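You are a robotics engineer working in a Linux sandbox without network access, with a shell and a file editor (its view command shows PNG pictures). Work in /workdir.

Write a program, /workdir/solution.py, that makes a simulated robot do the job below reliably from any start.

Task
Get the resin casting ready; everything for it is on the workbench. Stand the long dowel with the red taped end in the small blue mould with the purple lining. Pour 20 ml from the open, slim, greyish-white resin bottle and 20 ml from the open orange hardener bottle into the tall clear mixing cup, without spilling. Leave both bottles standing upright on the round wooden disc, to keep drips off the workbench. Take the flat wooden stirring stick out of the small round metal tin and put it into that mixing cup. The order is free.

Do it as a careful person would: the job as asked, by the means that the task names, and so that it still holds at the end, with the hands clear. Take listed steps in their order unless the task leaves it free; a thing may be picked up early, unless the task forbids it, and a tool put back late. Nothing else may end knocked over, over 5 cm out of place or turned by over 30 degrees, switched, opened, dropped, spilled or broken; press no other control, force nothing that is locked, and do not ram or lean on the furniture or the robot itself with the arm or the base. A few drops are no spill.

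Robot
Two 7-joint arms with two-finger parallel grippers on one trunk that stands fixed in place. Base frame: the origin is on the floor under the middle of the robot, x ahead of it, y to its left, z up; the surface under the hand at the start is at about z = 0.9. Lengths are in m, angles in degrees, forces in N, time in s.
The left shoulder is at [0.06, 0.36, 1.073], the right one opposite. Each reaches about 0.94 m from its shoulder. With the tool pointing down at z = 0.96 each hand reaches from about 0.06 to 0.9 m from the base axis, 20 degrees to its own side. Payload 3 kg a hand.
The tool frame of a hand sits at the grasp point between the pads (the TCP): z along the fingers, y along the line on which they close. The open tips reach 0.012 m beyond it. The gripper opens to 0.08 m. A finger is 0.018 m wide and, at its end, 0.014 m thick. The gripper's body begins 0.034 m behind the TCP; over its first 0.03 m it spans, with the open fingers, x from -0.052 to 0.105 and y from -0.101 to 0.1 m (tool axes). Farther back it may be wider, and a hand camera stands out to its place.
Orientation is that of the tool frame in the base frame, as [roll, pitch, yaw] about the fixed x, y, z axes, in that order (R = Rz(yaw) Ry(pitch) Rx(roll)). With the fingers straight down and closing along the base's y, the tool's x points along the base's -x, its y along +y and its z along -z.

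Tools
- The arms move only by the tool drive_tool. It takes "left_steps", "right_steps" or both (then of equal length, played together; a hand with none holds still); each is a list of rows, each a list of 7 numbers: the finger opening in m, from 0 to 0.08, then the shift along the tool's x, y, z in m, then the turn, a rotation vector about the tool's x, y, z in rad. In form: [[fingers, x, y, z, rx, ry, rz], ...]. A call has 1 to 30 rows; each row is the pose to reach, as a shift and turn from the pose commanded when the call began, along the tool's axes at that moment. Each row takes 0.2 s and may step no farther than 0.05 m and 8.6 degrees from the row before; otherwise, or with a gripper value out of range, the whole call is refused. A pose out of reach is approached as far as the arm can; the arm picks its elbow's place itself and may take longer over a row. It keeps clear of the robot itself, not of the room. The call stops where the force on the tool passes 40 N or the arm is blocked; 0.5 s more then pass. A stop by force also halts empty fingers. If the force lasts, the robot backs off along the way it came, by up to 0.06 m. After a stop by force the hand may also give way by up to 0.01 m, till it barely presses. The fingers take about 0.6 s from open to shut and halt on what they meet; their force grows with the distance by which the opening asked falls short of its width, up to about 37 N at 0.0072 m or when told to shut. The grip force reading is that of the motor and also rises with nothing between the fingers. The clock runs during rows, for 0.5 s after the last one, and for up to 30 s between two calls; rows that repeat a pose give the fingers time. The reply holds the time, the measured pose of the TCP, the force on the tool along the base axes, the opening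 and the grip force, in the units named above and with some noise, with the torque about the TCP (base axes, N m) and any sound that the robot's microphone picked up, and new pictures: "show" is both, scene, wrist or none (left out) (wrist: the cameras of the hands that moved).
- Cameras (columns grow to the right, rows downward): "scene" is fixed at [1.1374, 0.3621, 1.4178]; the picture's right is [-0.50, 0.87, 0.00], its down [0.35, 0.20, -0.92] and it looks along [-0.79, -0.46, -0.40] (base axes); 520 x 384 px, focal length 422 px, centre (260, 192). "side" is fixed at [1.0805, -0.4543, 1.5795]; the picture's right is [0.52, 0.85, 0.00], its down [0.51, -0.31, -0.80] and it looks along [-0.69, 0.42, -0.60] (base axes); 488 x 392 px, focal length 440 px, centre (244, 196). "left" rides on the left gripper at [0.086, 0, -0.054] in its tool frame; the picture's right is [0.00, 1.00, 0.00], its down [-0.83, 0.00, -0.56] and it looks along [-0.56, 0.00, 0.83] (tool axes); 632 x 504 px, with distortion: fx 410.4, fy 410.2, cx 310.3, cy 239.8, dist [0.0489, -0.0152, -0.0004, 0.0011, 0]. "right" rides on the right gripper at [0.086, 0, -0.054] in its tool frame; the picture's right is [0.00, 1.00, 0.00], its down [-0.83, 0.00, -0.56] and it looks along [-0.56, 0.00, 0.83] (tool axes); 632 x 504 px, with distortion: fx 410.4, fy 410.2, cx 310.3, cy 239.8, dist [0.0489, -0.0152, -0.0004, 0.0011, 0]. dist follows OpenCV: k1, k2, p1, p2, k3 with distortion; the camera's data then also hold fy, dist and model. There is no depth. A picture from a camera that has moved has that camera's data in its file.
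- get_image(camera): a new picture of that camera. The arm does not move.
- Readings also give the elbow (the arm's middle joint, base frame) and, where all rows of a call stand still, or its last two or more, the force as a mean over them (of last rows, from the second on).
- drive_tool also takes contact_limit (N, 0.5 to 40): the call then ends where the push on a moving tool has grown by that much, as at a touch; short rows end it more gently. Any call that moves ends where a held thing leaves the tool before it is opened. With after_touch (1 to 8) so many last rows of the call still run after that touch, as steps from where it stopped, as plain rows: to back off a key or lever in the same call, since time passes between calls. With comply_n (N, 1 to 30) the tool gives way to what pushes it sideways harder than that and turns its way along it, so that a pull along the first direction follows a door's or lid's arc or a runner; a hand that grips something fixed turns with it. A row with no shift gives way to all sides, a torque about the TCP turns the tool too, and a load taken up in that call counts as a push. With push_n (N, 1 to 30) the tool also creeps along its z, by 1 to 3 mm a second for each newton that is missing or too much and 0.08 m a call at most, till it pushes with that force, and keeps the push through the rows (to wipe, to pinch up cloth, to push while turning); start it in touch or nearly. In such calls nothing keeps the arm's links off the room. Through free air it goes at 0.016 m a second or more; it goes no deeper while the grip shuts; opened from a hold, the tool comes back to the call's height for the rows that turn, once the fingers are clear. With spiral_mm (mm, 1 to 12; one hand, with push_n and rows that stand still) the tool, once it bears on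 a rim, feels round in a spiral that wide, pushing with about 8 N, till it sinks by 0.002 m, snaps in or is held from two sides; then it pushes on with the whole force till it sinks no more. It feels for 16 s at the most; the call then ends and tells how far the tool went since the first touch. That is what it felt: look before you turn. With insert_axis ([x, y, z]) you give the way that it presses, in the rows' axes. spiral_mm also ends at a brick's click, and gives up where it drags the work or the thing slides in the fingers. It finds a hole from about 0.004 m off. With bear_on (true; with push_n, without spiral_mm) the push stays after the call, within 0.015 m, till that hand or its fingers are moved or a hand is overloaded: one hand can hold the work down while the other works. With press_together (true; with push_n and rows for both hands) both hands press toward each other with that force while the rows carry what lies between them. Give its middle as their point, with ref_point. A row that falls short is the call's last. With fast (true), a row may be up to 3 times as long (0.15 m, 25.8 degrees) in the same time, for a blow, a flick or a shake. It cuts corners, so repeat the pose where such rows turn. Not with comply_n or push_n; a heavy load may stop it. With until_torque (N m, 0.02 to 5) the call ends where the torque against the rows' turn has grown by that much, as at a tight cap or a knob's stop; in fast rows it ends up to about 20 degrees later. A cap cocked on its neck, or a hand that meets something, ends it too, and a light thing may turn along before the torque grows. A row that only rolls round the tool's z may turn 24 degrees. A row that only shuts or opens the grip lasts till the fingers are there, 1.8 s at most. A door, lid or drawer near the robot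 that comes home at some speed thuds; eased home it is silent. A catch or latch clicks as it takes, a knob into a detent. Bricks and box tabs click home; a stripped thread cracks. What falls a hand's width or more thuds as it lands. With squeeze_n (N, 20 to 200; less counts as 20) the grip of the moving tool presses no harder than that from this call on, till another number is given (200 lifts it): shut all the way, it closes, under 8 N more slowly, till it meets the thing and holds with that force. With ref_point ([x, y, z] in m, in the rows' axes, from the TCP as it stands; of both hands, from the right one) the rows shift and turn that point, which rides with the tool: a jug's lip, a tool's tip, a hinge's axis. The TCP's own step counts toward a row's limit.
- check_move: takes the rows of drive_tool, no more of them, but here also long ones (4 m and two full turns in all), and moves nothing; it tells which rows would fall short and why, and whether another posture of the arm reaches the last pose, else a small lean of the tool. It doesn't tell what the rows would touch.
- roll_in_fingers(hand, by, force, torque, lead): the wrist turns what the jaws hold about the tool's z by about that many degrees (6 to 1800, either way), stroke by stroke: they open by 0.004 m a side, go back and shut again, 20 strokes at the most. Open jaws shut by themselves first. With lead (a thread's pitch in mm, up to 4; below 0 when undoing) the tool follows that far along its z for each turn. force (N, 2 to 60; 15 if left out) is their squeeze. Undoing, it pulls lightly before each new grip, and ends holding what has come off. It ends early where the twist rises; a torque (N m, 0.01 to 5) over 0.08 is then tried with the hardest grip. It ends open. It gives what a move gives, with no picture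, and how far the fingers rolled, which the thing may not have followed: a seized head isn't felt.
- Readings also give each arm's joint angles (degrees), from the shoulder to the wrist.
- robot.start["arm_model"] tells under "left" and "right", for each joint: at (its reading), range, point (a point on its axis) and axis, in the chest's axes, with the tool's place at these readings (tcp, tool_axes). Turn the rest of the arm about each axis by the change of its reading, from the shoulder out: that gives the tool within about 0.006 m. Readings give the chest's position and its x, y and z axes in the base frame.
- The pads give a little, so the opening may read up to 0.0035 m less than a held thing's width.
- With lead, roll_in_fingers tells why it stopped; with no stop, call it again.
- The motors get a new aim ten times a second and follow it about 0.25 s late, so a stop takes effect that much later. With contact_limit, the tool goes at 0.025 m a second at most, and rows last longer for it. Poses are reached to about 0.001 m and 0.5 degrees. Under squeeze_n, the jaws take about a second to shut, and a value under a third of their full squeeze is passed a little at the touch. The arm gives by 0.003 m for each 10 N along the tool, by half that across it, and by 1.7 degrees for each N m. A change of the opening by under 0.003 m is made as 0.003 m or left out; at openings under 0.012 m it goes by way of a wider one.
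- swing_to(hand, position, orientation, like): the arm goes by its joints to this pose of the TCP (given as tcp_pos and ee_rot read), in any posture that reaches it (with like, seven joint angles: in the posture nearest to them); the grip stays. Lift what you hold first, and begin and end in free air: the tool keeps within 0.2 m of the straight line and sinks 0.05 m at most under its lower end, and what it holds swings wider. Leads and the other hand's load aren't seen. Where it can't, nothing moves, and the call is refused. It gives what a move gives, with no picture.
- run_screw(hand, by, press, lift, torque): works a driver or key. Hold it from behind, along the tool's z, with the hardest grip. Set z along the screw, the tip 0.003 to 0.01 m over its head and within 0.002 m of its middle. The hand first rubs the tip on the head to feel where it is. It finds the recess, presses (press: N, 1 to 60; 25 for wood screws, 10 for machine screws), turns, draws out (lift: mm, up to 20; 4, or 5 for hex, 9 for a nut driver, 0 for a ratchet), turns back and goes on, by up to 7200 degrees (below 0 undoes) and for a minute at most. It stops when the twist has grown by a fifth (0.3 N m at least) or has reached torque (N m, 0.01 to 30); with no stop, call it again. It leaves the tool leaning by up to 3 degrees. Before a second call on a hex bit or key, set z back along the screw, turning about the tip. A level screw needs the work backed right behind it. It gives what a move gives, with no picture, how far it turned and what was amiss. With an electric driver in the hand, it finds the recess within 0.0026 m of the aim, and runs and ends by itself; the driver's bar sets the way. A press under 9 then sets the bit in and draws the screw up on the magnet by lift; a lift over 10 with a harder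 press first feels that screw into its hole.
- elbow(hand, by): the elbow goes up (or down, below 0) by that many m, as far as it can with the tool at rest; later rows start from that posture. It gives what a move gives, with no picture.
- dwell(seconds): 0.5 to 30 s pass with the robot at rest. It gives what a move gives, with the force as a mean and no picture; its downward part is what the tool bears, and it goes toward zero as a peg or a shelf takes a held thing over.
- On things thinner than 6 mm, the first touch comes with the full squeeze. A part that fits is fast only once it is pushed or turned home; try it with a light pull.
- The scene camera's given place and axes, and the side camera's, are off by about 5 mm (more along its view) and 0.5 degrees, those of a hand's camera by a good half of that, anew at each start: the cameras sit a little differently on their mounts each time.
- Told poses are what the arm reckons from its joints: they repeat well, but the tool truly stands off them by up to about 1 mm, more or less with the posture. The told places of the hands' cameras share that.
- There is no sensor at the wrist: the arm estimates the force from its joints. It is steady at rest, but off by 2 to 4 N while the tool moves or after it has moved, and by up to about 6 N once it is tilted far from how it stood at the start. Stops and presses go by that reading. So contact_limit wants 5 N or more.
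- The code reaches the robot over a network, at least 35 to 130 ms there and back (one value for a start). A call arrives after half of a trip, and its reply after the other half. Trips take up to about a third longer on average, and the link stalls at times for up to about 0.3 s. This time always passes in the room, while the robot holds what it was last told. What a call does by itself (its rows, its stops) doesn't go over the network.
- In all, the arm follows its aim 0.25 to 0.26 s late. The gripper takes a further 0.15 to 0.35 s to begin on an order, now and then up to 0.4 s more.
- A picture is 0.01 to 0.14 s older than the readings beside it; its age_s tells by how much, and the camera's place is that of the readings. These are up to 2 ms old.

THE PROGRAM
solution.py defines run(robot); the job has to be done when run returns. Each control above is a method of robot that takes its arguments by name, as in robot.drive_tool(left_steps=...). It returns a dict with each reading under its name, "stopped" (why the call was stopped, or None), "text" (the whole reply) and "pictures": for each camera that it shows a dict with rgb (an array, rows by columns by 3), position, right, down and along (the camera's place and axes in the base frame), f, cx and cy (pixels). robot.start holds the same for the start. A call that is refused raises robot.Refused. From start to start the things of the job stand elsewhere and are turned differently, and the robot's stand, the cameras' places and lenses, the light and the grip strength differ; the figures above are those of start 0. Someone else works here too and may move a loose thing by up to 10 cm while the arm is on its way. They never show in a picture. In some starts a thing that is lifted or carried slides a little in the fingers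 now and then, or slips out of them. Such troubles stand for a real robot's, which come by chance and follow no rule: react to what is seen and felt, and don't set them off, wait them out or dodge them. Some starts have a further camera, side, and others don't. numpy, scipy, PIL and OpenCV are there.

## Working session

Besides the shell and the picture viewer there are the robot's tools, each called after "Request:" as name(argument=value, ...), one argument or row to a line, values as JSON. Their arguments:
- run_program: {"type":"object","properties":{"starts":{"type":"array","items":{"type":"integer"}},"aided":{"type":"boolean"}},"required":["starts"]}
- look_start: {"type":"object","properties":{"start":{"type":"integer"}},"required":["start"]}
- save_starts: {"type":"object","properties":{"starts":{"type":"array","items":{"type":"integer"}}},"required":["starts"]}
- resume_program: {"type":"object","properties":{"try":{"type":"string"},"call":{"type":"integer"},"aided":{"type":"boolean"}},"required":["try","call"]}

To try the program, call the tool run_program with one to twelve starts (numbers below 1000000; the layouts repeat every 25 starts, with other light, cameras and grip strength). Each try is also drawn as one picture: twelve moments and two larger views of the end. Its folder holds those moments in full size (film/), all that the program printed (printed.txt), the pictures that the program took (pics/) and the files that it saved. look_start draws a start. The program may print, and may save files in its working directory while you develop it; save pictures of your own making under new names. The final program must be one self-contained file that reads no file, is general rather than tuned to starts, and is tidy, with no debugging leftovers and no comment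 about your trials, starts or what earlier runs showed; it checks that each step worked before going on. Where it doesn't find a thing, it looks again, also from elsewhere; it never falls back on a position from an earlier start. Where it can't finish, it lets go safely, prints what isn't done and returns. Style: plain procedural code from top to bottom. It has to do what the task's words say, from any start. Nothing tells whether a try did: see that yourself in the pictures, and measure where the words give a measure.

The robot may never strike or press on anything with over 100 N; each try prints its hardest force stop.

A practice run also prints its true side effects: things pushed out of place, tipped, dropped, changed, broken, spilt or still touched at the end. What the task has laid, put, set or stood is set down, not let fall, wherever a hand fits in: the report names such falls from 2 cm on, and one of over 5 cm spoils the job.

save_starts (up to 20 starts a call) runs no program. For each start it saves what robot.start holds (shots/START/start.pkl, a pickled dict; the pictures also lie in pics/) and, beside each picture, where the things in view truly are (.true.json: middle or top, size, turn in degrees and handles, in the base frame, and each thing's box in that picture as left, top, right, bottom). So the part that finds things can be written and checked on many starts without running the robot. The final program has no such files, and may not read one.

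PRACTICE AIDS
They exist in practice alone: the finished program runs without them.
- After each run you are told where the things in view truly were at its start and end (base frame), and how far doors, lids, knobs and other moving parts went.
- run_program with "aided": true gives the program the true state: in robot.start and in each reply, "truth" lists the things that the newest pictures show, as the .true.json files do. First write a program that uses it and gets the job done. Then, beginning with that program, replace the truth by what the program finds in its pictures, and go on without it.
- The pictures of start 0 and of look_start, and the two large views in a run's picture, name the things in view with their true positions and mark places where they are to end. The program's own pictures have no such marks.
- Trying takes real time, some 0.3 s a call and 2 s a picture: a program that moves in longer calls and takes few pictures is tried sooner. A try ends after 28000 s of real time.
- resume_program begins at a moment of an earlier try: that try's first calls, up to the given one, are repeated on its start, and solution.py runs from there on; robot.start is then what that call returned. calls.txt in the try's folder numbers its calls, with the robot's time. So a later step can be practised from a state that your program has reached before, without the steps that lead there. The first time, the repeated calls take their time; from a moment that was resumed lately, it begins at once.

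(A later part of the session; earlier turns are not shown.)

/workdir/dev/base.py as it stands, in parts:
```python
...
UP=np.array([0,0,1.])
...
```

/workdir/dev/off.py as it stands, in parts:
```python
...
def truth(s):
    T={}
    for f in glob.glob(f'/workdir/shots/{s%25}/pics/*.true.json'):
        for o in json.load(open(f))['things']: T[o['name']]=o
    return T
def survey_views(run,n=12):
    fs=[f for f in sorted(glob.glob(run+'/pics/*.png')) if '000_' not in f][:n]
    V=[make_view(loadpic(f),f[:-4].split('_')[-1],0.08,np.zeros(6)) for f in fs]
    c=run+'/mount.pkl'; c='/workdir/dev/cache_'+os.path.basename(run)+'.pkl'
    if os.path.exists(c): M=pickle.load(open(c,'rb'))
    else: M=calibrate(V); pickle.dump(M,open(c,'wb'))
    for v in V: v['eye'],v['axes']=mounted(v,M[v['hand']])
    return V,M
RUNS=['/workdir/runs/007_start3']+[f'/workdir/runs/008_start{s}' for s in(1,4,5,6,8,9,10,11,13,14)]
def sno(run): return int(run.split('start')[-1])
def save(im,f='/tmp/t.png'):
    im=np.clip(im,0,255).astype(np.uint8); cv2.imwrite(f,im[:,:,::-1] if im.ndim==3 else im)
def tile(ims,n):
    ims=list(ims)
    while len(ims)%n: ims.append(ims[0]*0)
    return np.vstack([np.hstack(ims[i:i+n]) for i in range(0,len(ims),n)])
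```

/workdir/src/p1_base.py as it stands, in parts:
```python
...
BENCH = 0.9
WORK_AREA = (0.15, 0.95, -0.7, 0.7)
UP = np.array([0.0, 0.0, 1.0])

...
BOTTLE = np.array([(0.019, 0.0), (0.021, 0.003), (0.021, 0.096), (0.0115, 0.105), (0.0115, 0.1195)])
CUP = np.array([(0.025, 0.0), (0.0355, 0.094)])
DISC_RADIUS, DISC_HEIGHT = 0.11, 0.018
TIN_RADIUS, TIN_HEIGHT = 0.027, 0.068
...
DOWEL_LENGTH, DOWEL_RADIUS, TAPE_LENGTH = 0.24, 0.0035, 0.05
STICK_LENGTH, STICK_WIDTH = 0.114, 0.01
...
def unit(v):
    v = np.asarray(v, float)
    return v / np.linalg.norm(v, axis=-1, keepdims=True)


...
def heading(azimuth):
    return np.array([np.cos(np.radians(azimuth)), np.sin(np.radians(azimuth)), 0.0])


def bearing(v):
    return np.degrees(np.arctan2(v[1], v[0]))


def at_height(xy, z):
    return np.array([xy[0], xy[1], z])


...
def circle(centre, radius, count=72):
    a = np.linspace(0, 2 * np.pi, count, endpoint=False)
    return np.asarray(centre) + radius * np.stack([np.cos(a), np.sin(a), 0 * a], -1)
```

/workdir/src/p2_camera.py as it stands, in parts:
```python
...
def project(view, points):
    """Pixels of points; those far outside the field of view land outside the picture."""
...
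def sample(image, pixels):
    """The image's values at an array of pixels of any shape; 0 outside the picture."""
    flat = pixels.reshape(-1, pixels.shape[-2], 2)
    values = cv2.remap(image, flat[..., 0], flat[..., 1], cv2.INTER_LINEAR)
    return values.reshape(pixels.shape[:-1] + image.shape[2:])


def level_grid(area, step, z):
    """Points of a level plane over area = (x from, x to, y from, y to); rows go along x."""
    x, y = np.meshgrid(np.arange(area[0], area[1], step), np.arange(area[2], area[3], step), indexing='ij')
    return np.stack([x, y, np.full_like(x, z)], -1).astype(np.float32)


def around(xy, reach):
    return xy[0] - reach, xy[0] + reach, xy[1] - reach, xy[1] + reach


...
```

View /tmp/t.png

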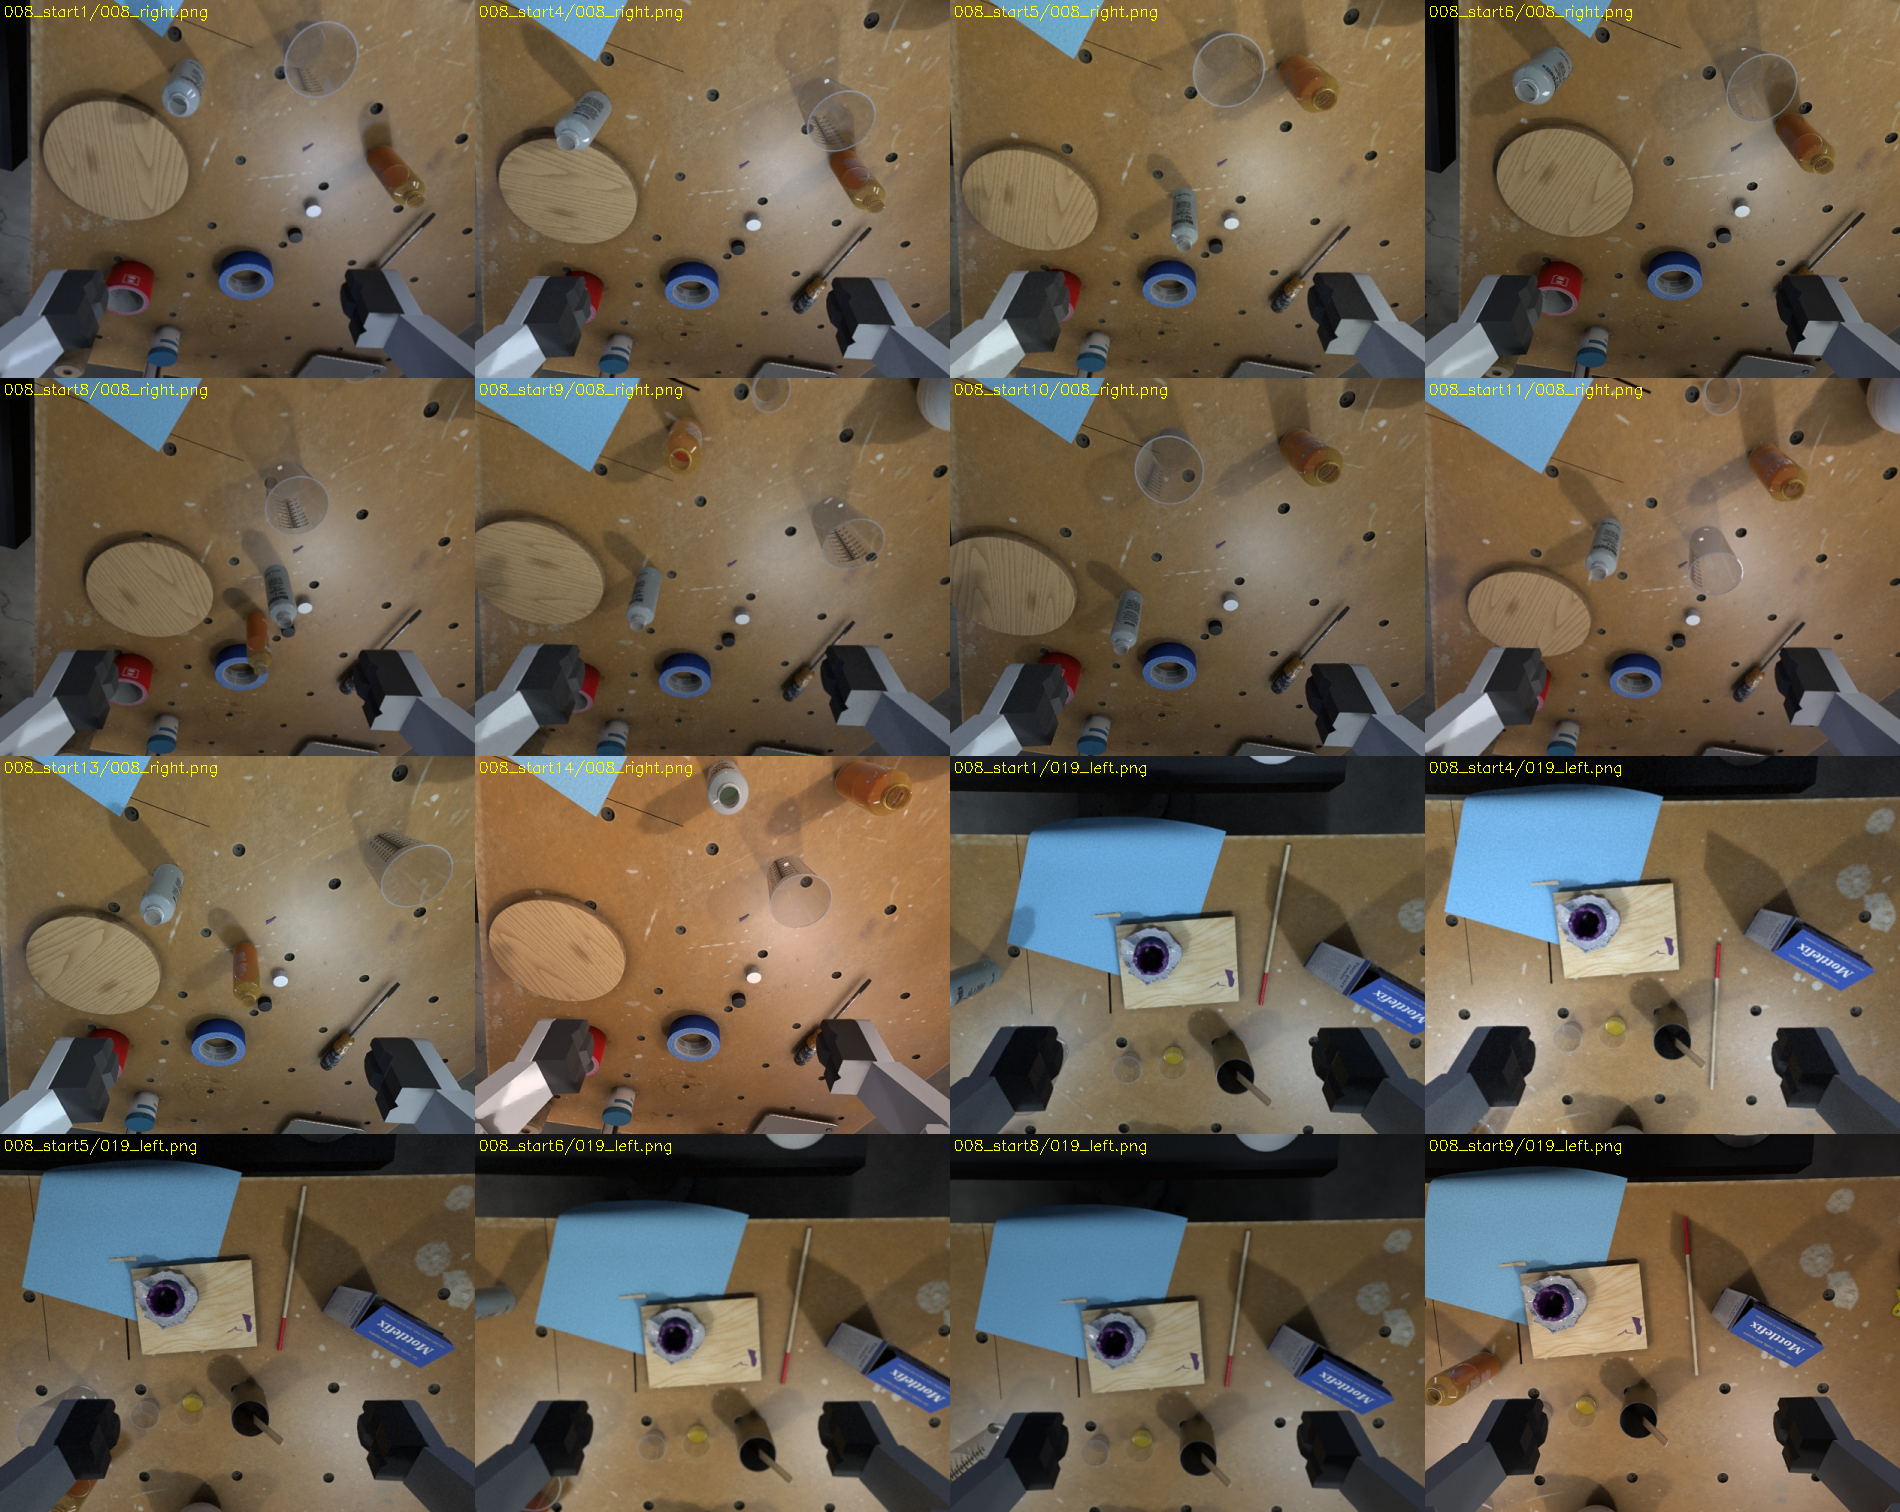

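```bash
cd /workdir; cat >> src/p2_camera.py <<'E'

def bench_colour(views):
    """The bench top's median log colour in these views of one camera."""
    grid = level_grid((0.28, 0.9, -0.5, 0.5), 0.01, BENCH)
    values = []
    for view in views:
        pixels = project(view, grid)
        values.append(sample(view['log'], pixels)[sample(view['free'], pixels) > 0.99])
    return np.median(np.vstack(values), 0)


def tint(view, bench):
    """Add brightness, red over green and green over blue, all reckoned from the bench top's."""
    colour = view['log'] - bench
    view['light'] = colour.mean(-1)
    view['red'] = colour[..., 0] - colour[..., 1]
    view['yellow'] = colour[..., 1] - colour[..., 2]


def above(value, low, high):
    """Rises from 0 at low to 1 at high."""
    return np.clip((value - low) / (high - low), 0, 1)


def blur(image, sigma):
    return cv2.GaussianBlur(image, (0, 0), sigma)

E
cat > src/p3_find.py <<'E'

# ---------------------------------------------------------------- finding things

def ring_kernel(radius, step, width):
    """Weights along a ring, and the ring's outward direction along rows and columns."""
    n = int((radius + 3 * width) / step) + 1
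    rows, cols = np.mgrid[-n:n + 1, -n:n + 1] * step
    r = np.hypot(rows, cols) + 1e-9
    weight = np.exp(-0.5 * ((r - radius) / width) ** 2)
    return [(weight * k / weight.sum()).astype(np.float32) for k in (1, rows / r, cols / r)]


def ring_mean(image, radius, step, width=None):
    return cv2.filter2D(image, -1, ring_kernel(radius, step, width or 0.7 * step)[0], borderType=cv2.BORDER_CONSTANT)


def ring_edge(image, seen, radius, step, contrast):
    """From -1 to 1: how much of a ring round each point is an edge with the higher values outside."""
    image = blur(image, 0.7)
    slopes = np.gradient(image)
    size = np.hypot(*slopes) + contrast
    kernels = ring_kernel(radius, step, 0.7 * step)[1:]
    return sum(cv2.filter2D(s * seen / size, -1, k, borderType=cv2.BORDER_CONSTANT) for s, k in zip(slopes, kernels))


def cup_evidence(view, pixels, seen, step):
    """The cup's rim is a thin, bluish line."""
    blue = sample(-view['red'] - view['yellow'] + 0.3 * view['light'], pixels)
    line = np.tanh((blur(blue, 0.0007 / step) - blur(blue, 0.002 / step)) / 0.012) * seen
    radius = CUP[-1, 0] + 0.0005
    sides = np.maximum(ring_mean(line, radius - 0.003, step), ring_mean(line, radius + 0.003, step))
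    return 0.6 * (ring_mean(line, radius, step) - sides)


def disc_evidence(view, pixels, seen, step):
    """The disc's top is lighter than its side and its shadow."""
    return -ring_edge(sample(view['light'], pixels), seen, DISC_RADIUS - 0.001, step, 0.02)


def tin_evidence(view, pixels, seen, step):
    """The tin's mouth is dark and colourless."""
    dark = sample(above(view['light'], -0.8, -1.2) * above(view['yellow'], -0.6, -0.45), pixels) * seen
    edge = ring_edge(sample(view['light'], pixels), seen, TIN_RADIUS - 0.001, step, 0.05)
    return np.maximum(edge, 0) * ring_mean(dark, 0.017, step, 0.004)


def mould_evidence(view, pixels, seen, step):
    """The mould's lining is a purple ring round a dark hole."""
    purple = sample(above(view['yellow'], -0.5, -0.7) * above(view['red'], -0.05, 0.1), pixels) * seen
    dark = sample(above(view['light'], -0.6, -1.1), pixels) * seen
    ring = ring_mean(purple, 0.0205, step, 0.002) - ring_mean(purple, 0.028, step, 0.002)
    return ring * ring_mean(dark, 0.005, step, 0.003)


RINGS = {'cup': (cup_evidence, CUP[-1], 0.001), 'disc': (disc_evidence, (DISC_RADIUS, DISC_HEIGHT), 0.0015),
         'tin': (tin_evidence, (TIN_RADIUS, TIN_HEIGHT), 0.001),
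         'mould': (mould_evidence, (MOULD_RADIUS, MOULD_TOP - 0.002), 0.001)}


def best_place(total, weight, grid, views):
    """The place with the best evidence over the views that show it, and that evidence."""
    score = total / np.maximum(weight, min(2.5, 0.8 * len(views)))
    place = grid[np.unravel_index(np.argmax(score), score.shape)]
    return at_height(place, BENCH).astype(float), float(score.max())


def find_ring(name, views, area):
    """The foot of a round thing, found by the ring that its top makes at its own height."""
    evidence, (radius, height), step = RINGS[name]
    grid = level_grid(np.add(area, np.array([-1, 1, -1, 1]) * radius), step, BENCH + height)
    total, weight = np.zeros((2,) + grid.shape[:2])
    for view in views:
        pixels = project(view, grid)
        seen = cv2.erode((sample(view['free'], pixels) > 0.99).astype(np.float32), np.ones((7, 7)))
        if seen.any():
            total += evidence(view, pixels, seen, step)
            weight += ring_mean(seen, radius, step)
    return best_place(total, weight, grid, views)


def bottle_cue(name, view):
    """From 0 to 1 for each pixel: how much it looks like the lower part of that bottle."""
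    red, yellow = view['red'], view['yellow']
    if name == 'resin':
        return above(red, -0.11, -0.18) * above(red, -0.45, -0.35) * above(yellow, -0.12, -0.2) * above(yellow, -0.6, -0.45)
    return above(red, 0.1, 0.22) * above(red, 0.95, 0.75) * above(yellow, -0.15, 0.0)


def find_bottle(name, views, area):
    """The foot of a slim upright column of the bottle's colour, with other colours beside and before it."""
    grid = level_grid(area, 0.003, BENCH)
    heights = (0.01, 0.03, 0.05, 0.07, 0.09) if name == 'resin' else (0.008, 0.018, 0.028)
    total, weight = np.zeros((2,) + grid.shape[:2])
    for view in views:
        cue = blur(bottle_cue(name, view), 1.0)
        front = unit((view['eye'] - grid) * [1, 1, 0] + 1e-6)
        side = np.cross(front, UP)

        def shade(across, forward, levels):
            return np.mean([sample(cue, project(view, grid + across * side + forward * front + h * UP)) for h in levels], 0)

        seen = np.prod([sample(view['free'], project(view, grid + h * UP)) for h in (heights[0], heights[-1])], 0)
        inside = (shade(0.013, 0, heights) + shade(-0.013, 0, heights) + shade(0, 0.014, heights[:1])) / 3
        outside = (shade(0.028, 0, heights[::2]) + shade(-0.028, 0, heights[::2]) + shade(0, 0.03, [0])) / 3
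        total += seen * (inside - 1.2 * outside)
        weight += seen
    return best_place(total, weight, grid, views)


def bottle_outline(foot, axis, eye, radius, heights):
    """Points on the outline of a bottle's body as seen from eye, and the outward direction at each.

    foot and axis may hold many poses. The points go up both sides, then along the front of the foot."""
    foot, axis = foot[..., None, :], axis[..., None, :]
    offset = eye - foot
    front = offset - (offset * axis).sum(-1, keepdims=True) * axis
    graze = np.arccos(np.minimum(radius / np.linalg.norm(front, axis=-1, keepdims=True), 1))
    front = unit(front)
    side = np.cross(axis, front)
    share = np.r_[np.ones(len(heights)), -np.ones(len(heights)), np.linspace(-0.7, 0.7, 9)][:, None]
    level = np.r_[heights, heights, np.full(9, 0.0012)][:, None]
    on_foot = (np.abs(share) < 1)
    radial = np.cos(share * graze) * front + np.sin(share * graze) * side
    points = foot + level * axis + (radius - 0.0008 * on_foot) * radial
    out = unit(np.cross(np.where(on_foot, np.cross(axis, radial), axis), points - eye))
    return points, out * np.sign((out * (radial - on_foot * axis)).sum(-1, keepdims=True))


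def outline_fit(name, view, foot, axis, width):
    """For each point of a bottle's outline: how clear its edge is in the picture, and whether it is in view."""
    if name == 'resin':
        image, radius, heights = -view['red'] - view['yellow'], BOTTLE[1, 0], np.linspace(0.006, 0.07, 12)
    else:
        image, radius, heights = view['red'] + 0.5 * view['yellow'], BOTTLE[1, 0] - 0.0005, np.linspace(0.005, 0.035, 12)
    points, out = bottle_outline(foot, axis, view['eye'], radius, heights)
    out = out * width * np.linalg.norm(points - view['eye'], axis=-1, keepdims=True) / view['K'][0, 0]
    inner, outer = project(view, points - out), project(view, points + out)
    image = blur(image, 0.5 * width)
    seen = (sample(view['free'], inner) > 0.99) & (sample(view['free'], outer) > 0.99)
    return np.tanh((sample(image, inner) - sample(image, outer)) / 0.25) * seen, seen


def fit_bottle(name, views, foot):
    """Refine a standing bottle's place by its outline."""
    for reach, width in ((0.008, 3.0), (0.002, 1.5)):
        feet = level_grid(around(foot, reach), reach / 6, foot[2]).reshape(-1, 3)
        score = sum(outline_fit(name, view, feet, UP[None], width)[0].mean(-1) for view in views)
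        foot = feet[np.argmax(score)].astype(float)
    return foot


def find(name, views, area=WORK_AREA):
    """The foot of one of the round things and how sure that is, from 0 to 1."""
    if name in RINGS:
        return find_ring(name, views, area)
    foot, score = find_bottle(name, views, area)
    return fit_bottle(name, views, foot), score

E
cat >> dev/off.py <<'E'
NAMES={'cup':'mixing cup','disc':'round table top','tin':'stick tin','mould':'silicone mould','resin':'resin bottle','hardener':'hardener bottle'}
def tinted(run):
    V,M=survey_views(run)
    Bc={h:bench_colour([v for v in V if v['hand']==h]) for h in('left','right')}
    for v in V: tint(v,Bc[v['hand']])
    return V,M,Bc
E
cat > /tmp/a.py <<'E'
exec(open('/workdir/dev/off.py').read())
def best_place(total, weight, grid, views):
    global second
    score = total / np.maximum(weight, min(2.5, 0.8 * len(views)))
    place = grid[np.unravel_index(np.argmax(score), score.shape)]
    far=np.linalg.norm(grid-place,axis=-1)>0.03
    second=score[far].max()
    return at_height(place, BENCH).astype(float), float(score.max())
for r in RUNS:
    V,M,Bc=tinted(r); T=truth(sno(r)); o=''; t=time.time()
    for n,N in NAMES.items():
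        p,s=find(n,V); e=(p[:2]-T[N]['centre'][:2])*1000
        o+=' %s %+.1f %+.1f %.2f/%.2f |'%(n[:4],*e,s,second)
    print('%2d'%sno(r),o,'%.0f'%(time.time()-t))
E
python3 /tmp/a.py
```

```text
 3  cup -1.5 -0.5 0.23/0.14 | disc -0.0 +0.5 0.74/0.20 | tin +0.0 -1.0 0.56/0.20 | moul -1.0 -0.0 0.71/0.02 | resi +1.0 -1.3 0.92/0.50 | hard -0.7 +0.7 0.82/0.40 | 14
 1  cup +0.5 -0.5 0.14/0.10 | disc +0.5 +0.5 0.83/0.23 | tin +0.0 +1.0 0.55/0.25 | moul -1.0 +1.0 0.79/0.02 | resi -0.0 +0.7 0.85/0.36 | hard +0.3 +0.3 0.84/0.42 | 14
 4  cup -261.5 -526.5 0.12/0.12 | disc +1.5 +0.5 0.83/0.29 | tin +1.0 +1.0 0.59/0.21 | moul +0.0 +1.0 0.75/0.01 | resi +0.3 +0.0 0.90/0.40 | hard +0.3 +0.7 0.81/0.29 | 14
 5  cup +0.5 -0.5 0.19/0.11 | disc +0.5 +0.5 0.83/0.29 | tin +0.0 -1.0 0.56/0.21 | moul +0.0 -1.0 0.77/0.01 | resi +0.0 -0.3 0.89/0.44 | hard -1.0 -0.3 0.80/0.26 | 14
 6  cup -0.5 -0.5 0.14/0.12 | disc +1.0 -0.0 0.79/0.25 | tin +0.0 +0.0 0.55/0.23 | moul -0.0 -1.0 0.80/0.01 | resi -0.3 -0.0 0.98/0.48 | hard -0.7 -0.3 0.84/0.36 | 14
 8  cup -145.5 -489.5 0.12/0.10 | disc +0.5 -0.5 0.82/0.23 | tin +1.0 -1.0 0.58/0.24 | moul +1.0 -1.0 0.79/0.01 | resi +0.3 -1.3 0.77/0.40 | hard -0.3 -1.0 0.93/0.39 | 14
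 9  cup -1.5 +0.5 0.24/0.12 | disc +1.0 +1.5 0.78/0.25 | tin +0.0 +1.0 0.60/0.19 | moul +1.0 +0.0 0.65/0.02 | resi +0.7 +1.0 0.83/0.47 | hard +0.3 +1.0 0.75/0.28 | 14
10  cup +0.5 -0.5 0.27/0.11 | disc +1.0 +1.0 0.79/0.28 | tin +1.0 +1.0 0.59/0.21 | moul +1.0 +0.0 0.77/0.01 | resi +0.0 +1.0 0.93/0.44 | hard -0.7 +1.0 0.89/0.34 | 14
11  cup -1.5 +2.5 0.15/0.11 | disc +0.5 +1.5 0.84/0.25 | tin +0.0 +1.0 0.58/0.20 | moul +0.0 +1.0 0.62/0.01 | resi -0.3 +0.7 0.90/0.48 | hard -1.3 +1.3 0.84/0.27 | 14
13  cup -1.5 +1.5 0.24/0.11 | disc +2.0 +1.5 0.83/0.28 | tin +0.0 +1.0 0.56/0.21 | moul +1.0 +1.0 0.75/0.01 | resi +0.7 +1.0 0.86/0.38 | hard +0.3 +1.7 0.76/0.26 | 14
14  cup -239.5 -479.5 0.16/0.11 | disc +0.5 +0.0 0.85/0.30 | tin +0.0 -0.0 0.61/0.20 | moul -1.0 +0.0 0.76/0.01 | resi -0.7 +0.0 0.80/0.38 | hard -0.7 -0.3 0.87/0.28 | 14
```

```bash
cd /workdir; cat > /tmp/a.py <<'E'
exec(open('/workdir/dev/off.py').read())
rows=[];prof=[]
for r in RUNS:
    V,M,Bc=tinted(r); T=truth(sno(r)); c=np.array(T['mixing cup']['centre'])
    g=level_grid(around(c,0.05),0.0005,0.9945); ims=[];i2=[]
    for v in V:
        px=project(v,g)
        if sample(v['free'],px).mean()>0.8:
            ims.append(sample(v['rgb'],px)*1.3); b=sample(-v['red']-v['yellow'],px); i2.append(np.dstack([128+(b-blur(b,6))*1000]*3))
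            rr=np.arange(0.031,0.042,0.0005)
            P=np.array([circle(at_height(c,0.9945),x) for x in rr]); q=project(v,P)
            prof.append([np.median(x-x[[0,1,-2,-1]].mean(0),1) for x in (sample(v['light'],q),sample(-v['red']-v['yellow'],q))])
    if sno(r) in(4,8,14): rows+= (ims+[ims[0]*0]*9)[:7]+(i2+[ims[0]*0]*9)[:7]
print(rr);print(np.mean(prof,0))
save(tile([x[:200,:200] for x in rows],7))
E
python3 /tmp/a.py
```

```text
[0.031  0.0315 0.032  0.0325 0.033  0.0335 0.034  0.0345 0.035  0.0355 0.036  0.0365 0.037  0.0375 0.038  0.0385 0.039  0.0395 0.04   0.0405 0.041  0.0415 0.042 ]
[[-0.0323 -0.0303 -0.0276 -0.0249 -0.021  -0.0161 -0.0095 -0.0009  0.0126  0.0365  0.0676  0.1032  0.1339  0.1456  0.1329  0.1081  0.0807  0.0603  0.047   0.0379  0.0337  0.0316  0.0312]
 [ 0.024   0.0258  0.0282  0.0315  0.0374  0.0462  0.0602  0.0798  0.1044  0.1338  0.1656  0.1934  0.2091  0.2103  0.1962  0.1621  0.1185  0.0738  0.036   0.0087 -0.0091 -0.0214 -0.0286]]
```

View /tmp/t.png

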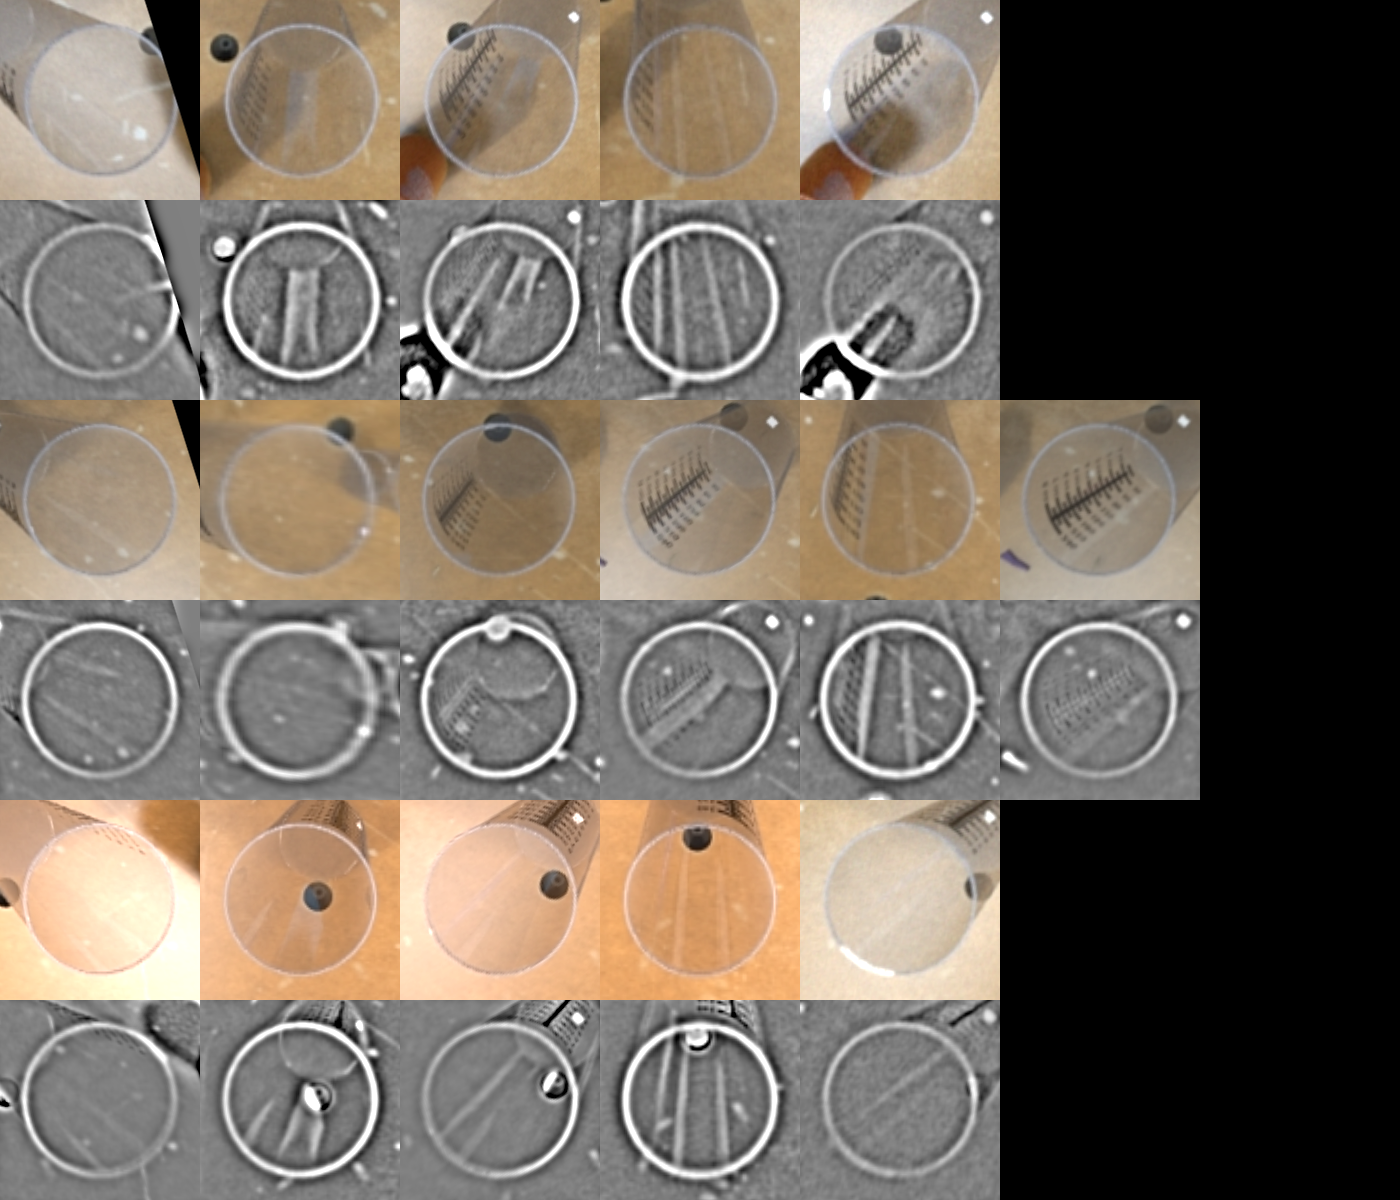

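```bash
cd /workdir; python3 - <<'E'
s=open('src/p1_base.py').read()
s=s.replace("CUP = np.array([(0.025, 0.0), (0.0355, 0.094)])\n","CUP_RADIUS, CUP_HEIGHT = 0.0375, 0.0945\n")
open('src/p1_base.py','w').write(s)
s=open('src/p3_find.py').read()
s=s.replace("""    radius = CUP[-1, 0] + 0.0005
    sides = np.maximum(ring_mean(line, radius - 0.003, step), ring_mean(line, radius + 0.003, step))
    return 0.6 * (ring_mean(line, radius, step) - sides)
""","""    inner, rim, outer = (ring_mean(line, CUP_RADIUS + d, step) for d in (-0.003, 0, 0.003))
    return rim - np.maximum(inner, outer)
""").replace("(cup_evidence, CUP[-1], 0.001), ","(cup_evidence, (CUP_RADIUS, CUP_HEIGHT), 0.001),\n         ").replace("+ 0.3 * view['light']","")
s=s.replace("['yellow'] , pixels","['yellow'], pixels")
s=s.replace("""        if seen.any():
            total += evidence(view, pixels, seen, step)
            weight += ring_mean(seen, radius, step)
""","""        if seen.any():
            box = ndimage.find_objects(seen.astype(int))[0]
            total[box] += evidence(view, pixels[box], seen[box], step)
            weight[box] += ring_mean(seen[box], radius, step)
""")
s+='''
def strip(view, image, starts, ends, shares, offset):
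    """The image along segments and to either side of them by offset, and which of these points are in view."""
    points = starts[:, None] + shares[:, None] * (ends - starts)[:, None]
    side = offset * unit(np.cross((ends - starts)[:, None], points - view['eye']))
    pixels = [project(view, points + k * side) for k in (0, -1, 1)]
    return *(sample(image, p) for p in pixels), sample(view['free'], pixels[0]) > 0.99


def tape_cue(view):
    return above(view['red'], 0.3, 0.7) * above(view['yellow'], 0.0, -0.15)


def dowel_fit(views, tips, ends):
    """For segments from the taped tip to the bare end: how well the tape and the bare wood show along them."""
    taped = TAPE_LENGTH / DOWEL_LENGTH
    tape, tape_seen, wood, wood_seen = np.zeros((4, len(tips)))
    for view in views:
        red = tape_cue(view)
        mid, left, right, seen = strip(view, red, tips, ends, np.linspace(0.005, taped - 0.005, 10), 0.008)
        beyond = strip(view, red, tips, ends, np.array([-0.02, -0.01, taped + 0.01, taped + 0.02]), 0.008)[0]
        tape += ((mid - np.maximum(left, right) - 0.5 * beyond.mean(-1, keepdims=True)) * seen).mean(-1)
        tape_seen += seen.mean(-1)
        pale = blur(view['light'] - view['red'] - view['yellow'], 1.0)
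        mid, left, right, seen = strip(view, pale, tips, ends, np.linspace(taped + 0.02, 0.99, 24), 0.005)
        wood += (np.tanh((mid - 0.5 * (left + right) - 0.5 * np.abs(left - right)) / 0.3) * seen).mean(-1)
        wood_seen += seen.mean(-1)
    least = min(1.5, 0.8 * len(views))
    return tape / np.maximum(tape_seen, least), wood / np.maximum(wood_seen, least)


def find_dowel(views, area=WORK_AREA):
    """The taped tip and the bare end of the dowel where it lies, and how sure that is."""
    grid = level_grid(area, 0.002, BENCH + DOWEL_RADIUS)
    reds, seens = zip(*[(sample(tape_cue(v), p), sample(v['free'], p)) for v in views for p in [project(v, grid)]])
    labels, count = ndimage.label(np.sum(np.multiply(reds, seens), 0) > 0.3 * np.maximum(np.sum(seens, 0), 1))
    best = (None, None, 0.0)
    for label in range(1, count + 1):
        blob = grid[labels == label]
        if not 25 < len(blob) < 300:
            continue
        ways = np.array([heading(a) for a in np.arange(0, 360, 0.5)])
        tips = blob.mean(0) - 0.5 * TAPE_LENGTH * ways
        k = np.argmax(np.sum(dowel_fit(views, tips, tips + DOWEL_LENGTH * ways), 0))
        tip, way = tips[k], ways[k]
        for reach in (0.006, 0.002):
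            along, near, far = (g.reshape(-1, 1) for g in np.meshgrid(*[np.linspace(-reach, reach, 9)] * 3))
            side = np.cross(UP, way)
            tips, ways = tip + along * way + near * side, unit(DOWEL_LENGTH * way + (far - near) * side)
            tape, wood = dowel_fit(views, tips, tips + DOWEL_LENGTH * ways)
            k = np.argmax(tape + wood)
            tip, way = tips[k], ways[k]
        if min(tape[k], wood[k]) > best[2]:
            best = (tip, tip + DOWEL_LENGTH * way, min(tape[k], wood[k]))
    return best


def stick_fit(views, feet, ways):
    """For sticks that lean with a flat face up: how clear the edges of their upper half are."""
    across = unit(np.cross(ways, UP))[:, None]
    line = feet[:, None] + np.linspace(0.06, STICK_LENGTH - 0.006, 10)[:, None] * ways[:, None]
    tip = (feet + STICK_LENGTH * ways)[:, None]
    edges = np.concatenate([line + 0.5 * STICK_WIDTH * across, line - 0.5 * STICK_WIDTH * across, tip, tip], 1)
    out = np.concatenate([across.repeat(10, 1), -across.repeat(10, 1), ways[:, None].repeat(2, 1)], 1)
    total, weight = np.zeros((2, len(feet)))
    for view in views:
        inner, outer = project(view, edges - 0.0015 * out), project(view, edges + 0.0015 * out)
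        wood = above(sample(view['light'], inner), -1.1, -0.8) * above(sample(view['yellow'], inner), -0.3, -0.2)
        step = np.linalg.norm(sample(view['log'], inner) - sample(view['log'], outer), axis=-1)
        seen = (sample(view['free'], inner) > 0.99) & (sample(view['free'], outer) > 0.99)
        total += (np.tanh(step / 0.25) * wood * seen).mean(-1)
        weight += seen.mean(-1)
    return total / np.maximum(weight, min(1.5, 0.8 * len(views)))


def find_stick(views, tin):
    """The foot and direction of the stick that leans on the tin's rim, and how sure that is."""
    best = np.array([180.0, 0.0, 72.0])
    for spans, counts in (((180, 30, 14), (91, 7, 8)), ((4, 10, 4), (9, 9, 9))):
        tries = np.stack(np.meshgrid(*[b + np.linspace(-s, s, n) for b, s, n in zip(best, spans, counts)]), -1).reshape(-1, 3)
        on_rim, skew, slope = np.radians(np.minimum(tries, [720, 90, 89])).T
        rests = tin + np.stack([np.cos(on_rim), np.sin(on_rim), 0 * slope], -1) * (TIN_RADIUS - 0.003) + TIN_HEIGHT * UP
        ways = np.stack([np.cos(on_rim + skew) * np.cos(slope), np.sin(on_rim + skew) * np.cos(slope), np.sin(slope)], -1)
        feet = rests - ways * (TIN_HEIGHT - 0.004) / ways[:, 2:]
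        score = stick_fit(views, feet, ways) * (np.linalg.norm((feet - tin)[:, :2], axis=1) < TIN_RADIUS)
        k = np.argmax(score)
        best = tries[k]
    return feet[k], ways[k], float(score[k])


def ground_cue(view):
    """The pixels that show the bench top or flat things of wood or blue paper on it."""
    red, yellow, light = view['red'], view['yellow'], view['light']
    wood = (np.abs(red) < 0.13) & (np.abs(yellow) < 0.18) & (light > -0.9)
    glare = (np.abs(red) < 0.12) & (yellow > -0.24) & (yellow < 0) & (light > 0.1)
    paper = (np.abs(red + 0.52) < 0.1) & (np.abs(yellow + 0.47) < 0.1) & (light > -0.4)
    return cv2.morphologyEx((wood | glare | paper).astype(np.float32), cv2.MORPH_OPEN, np.ones((7, 7)))


def clutter_heights(views):
    """A height map of what stands on the bench: a place is empty where some view looks through it onto the ground."""
    grounds = [ground_cue(view) * view['free'] for view in views]
    heights = np.zeros(level_grid(WORK_AREA, CELL, BENCH).shape[:2])
    rising = np.ones(heights.shape, bool)
    for height in np.arange(0.02, 0.17, 0.01):
        grid = level_grid(WORK_AREA, CELL, BENCH + height)
        pixels = [project(view, grid) for view in views]
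        empty = np.max([sample(ground, p) for ground, p in zip(grounds, pixels)], 0) > 0.5
        seen = np.sum([sample(view['free'], p) for view, p in zip(views, pixels)], 0) > 1.5
        filled = seen & ~empty
        heights[filled & rising] = height
        rising = ndimage.binary_dilation(filled & rising, iterations=2)
    return heights

'''
open('src/p3_find.py','w').write(s)
E
sed -i "s/^UP = np.array(\[0.0, 0.0, 1.0\])/CELL = 0.005\n&/" src/p1_base.py
cat > /tmp/a.py <<'E'
exec(open('/workdir/dev/off.py').read())
def best_place(total, weight, grid, views):
    global second
    score = total / np.maximum(weight, min(2.5, 0.8 * len(views)))
    place = grid[np.unravel_index(np.argmax(score), score.shape)]
    far=np.linalg.norm(grid-place,axis=-1)>0.03
    second=score[far].max()
    return at_height(place, BENCH).astype(float), float(score.max())
ims=[]
for r in RUNS:
    V,M,Bc=tinted(r); T=truth(sno(r)); o=''; t=time.time()
    p,s=find('cup',V); e=(p[:2]-T['mixing cup']['centre'][:2])*1000
    o+=' cup %+.1f %+.1f %.2f/%.2f |'%(*e,s,second)
    a,b,s=find_dowel(V); d=T['taped dowel']
    o+=' dowel %s %.1f %.2f |'%((((a+b)/2-d['centre'])*1000).round(1),bearing(a-b)-d['yaw'],s)
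    tin=find('tin',V,around(T['stick tin']['centre'],0.05))[0]
    f,w,s=find_stick(V,tin)
    o+=' stick %s %.1f %.1f %.2f'%(((f+w*0.057-T['stirring stick']['centre'])*1000).round(1),bearing(w),np.degrees(np.arcsin(w[2])),s)
    H=clutter_heights(V); ims.append(cv2.resize(cv2.applyColorMap((H*1500).astype(np.uint8),cv2.COLORMAP_TURBO)[:,:,::-1],None,fx=2,fy=2,interpolation=0))
    print('%2d'%sno(r),o,'%.0f'%(time.time()-t))
save(tile(ims,3))
E
python3 /tmp/a.py
```

```text
 3  cup -0.5 -0.5 1.39/0.26 | dowel [ 0.9 -0.1  0.5] -0.5 0.85 | stick [1.5 1.8 0.8] 91.5 63.0 0.73 4
 1  cup -0.5 +0.5 1.29/0.19 | dowel [-0.7  0.4  0.5] -0.1 0.80 | stick [ 1.  -2.1 -3.3] 83.5 55.0 0.78 3
 4  cup +0.5 +0.5 1.35/0.21 | dowel [0.4 1.3 0.5] -0.5 0.49 | stick [2.  4.1 0.8] 90.0 63.0 0.73 3
 5  cup -0.5 -0.5 1.31/0.22 | dowel [-1.4  0.5  0.5] 0.3 0.75 | stick [-0.4 -4.5 -3.9] 80.5 54.0 0.79 4
 6  cup -0.5 -0.5 1.32/0.19 | dowel [-1.3  0.1  0.5] 0.1 0.79 | stick [ 1.  -2.1 -2.7] 84.5 56.0 0.80 3
 8  cup -0.5 -0.5 1.34/0.21 | dowel [ 0.2 -0.5  0.5] 0.2 0.80 | stick [ 0.4 -4.3 -3.9] 81.5 54.0 0.79 3
 9  cup +0.5 +1.5 1.17/0.27 | dowel [0.5 0.3 0.5] 0.9 0.78 | stick [ 1.6  0.4 -1.7] 87.0 58.0 0.74 3
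10  cup +0.5 +0.5 1.42/0.22 | dowel [-0.7  0.6  0.5] -0.0 0.74 | stick [ 1.1  0.7 -1.7] 80.5 58.0 0.73 3
11  cup -0.5 +0.5 1.22/0.26 | dowel [-2.5  1.   0.5] -0.1 0.74 | stick [ 1.8 -0.2 -2.2] 90.5 57.0 0.73 3
13  cup +0.5 +1.5 1.44/0.22 | dowel [-0.7  1.1  0.5] 0.1 0.69 | stick [ 2.2  2.1 -0.1] 88.5 61.0 0.74 4
14  cup -0.5 -0.5 1.35/0.22 | dowel [ 0.  -0.8  0.5] 0.7 0.72 | stick [1.9 1.6 0.3] 86.0 62.0 0.77 4
```

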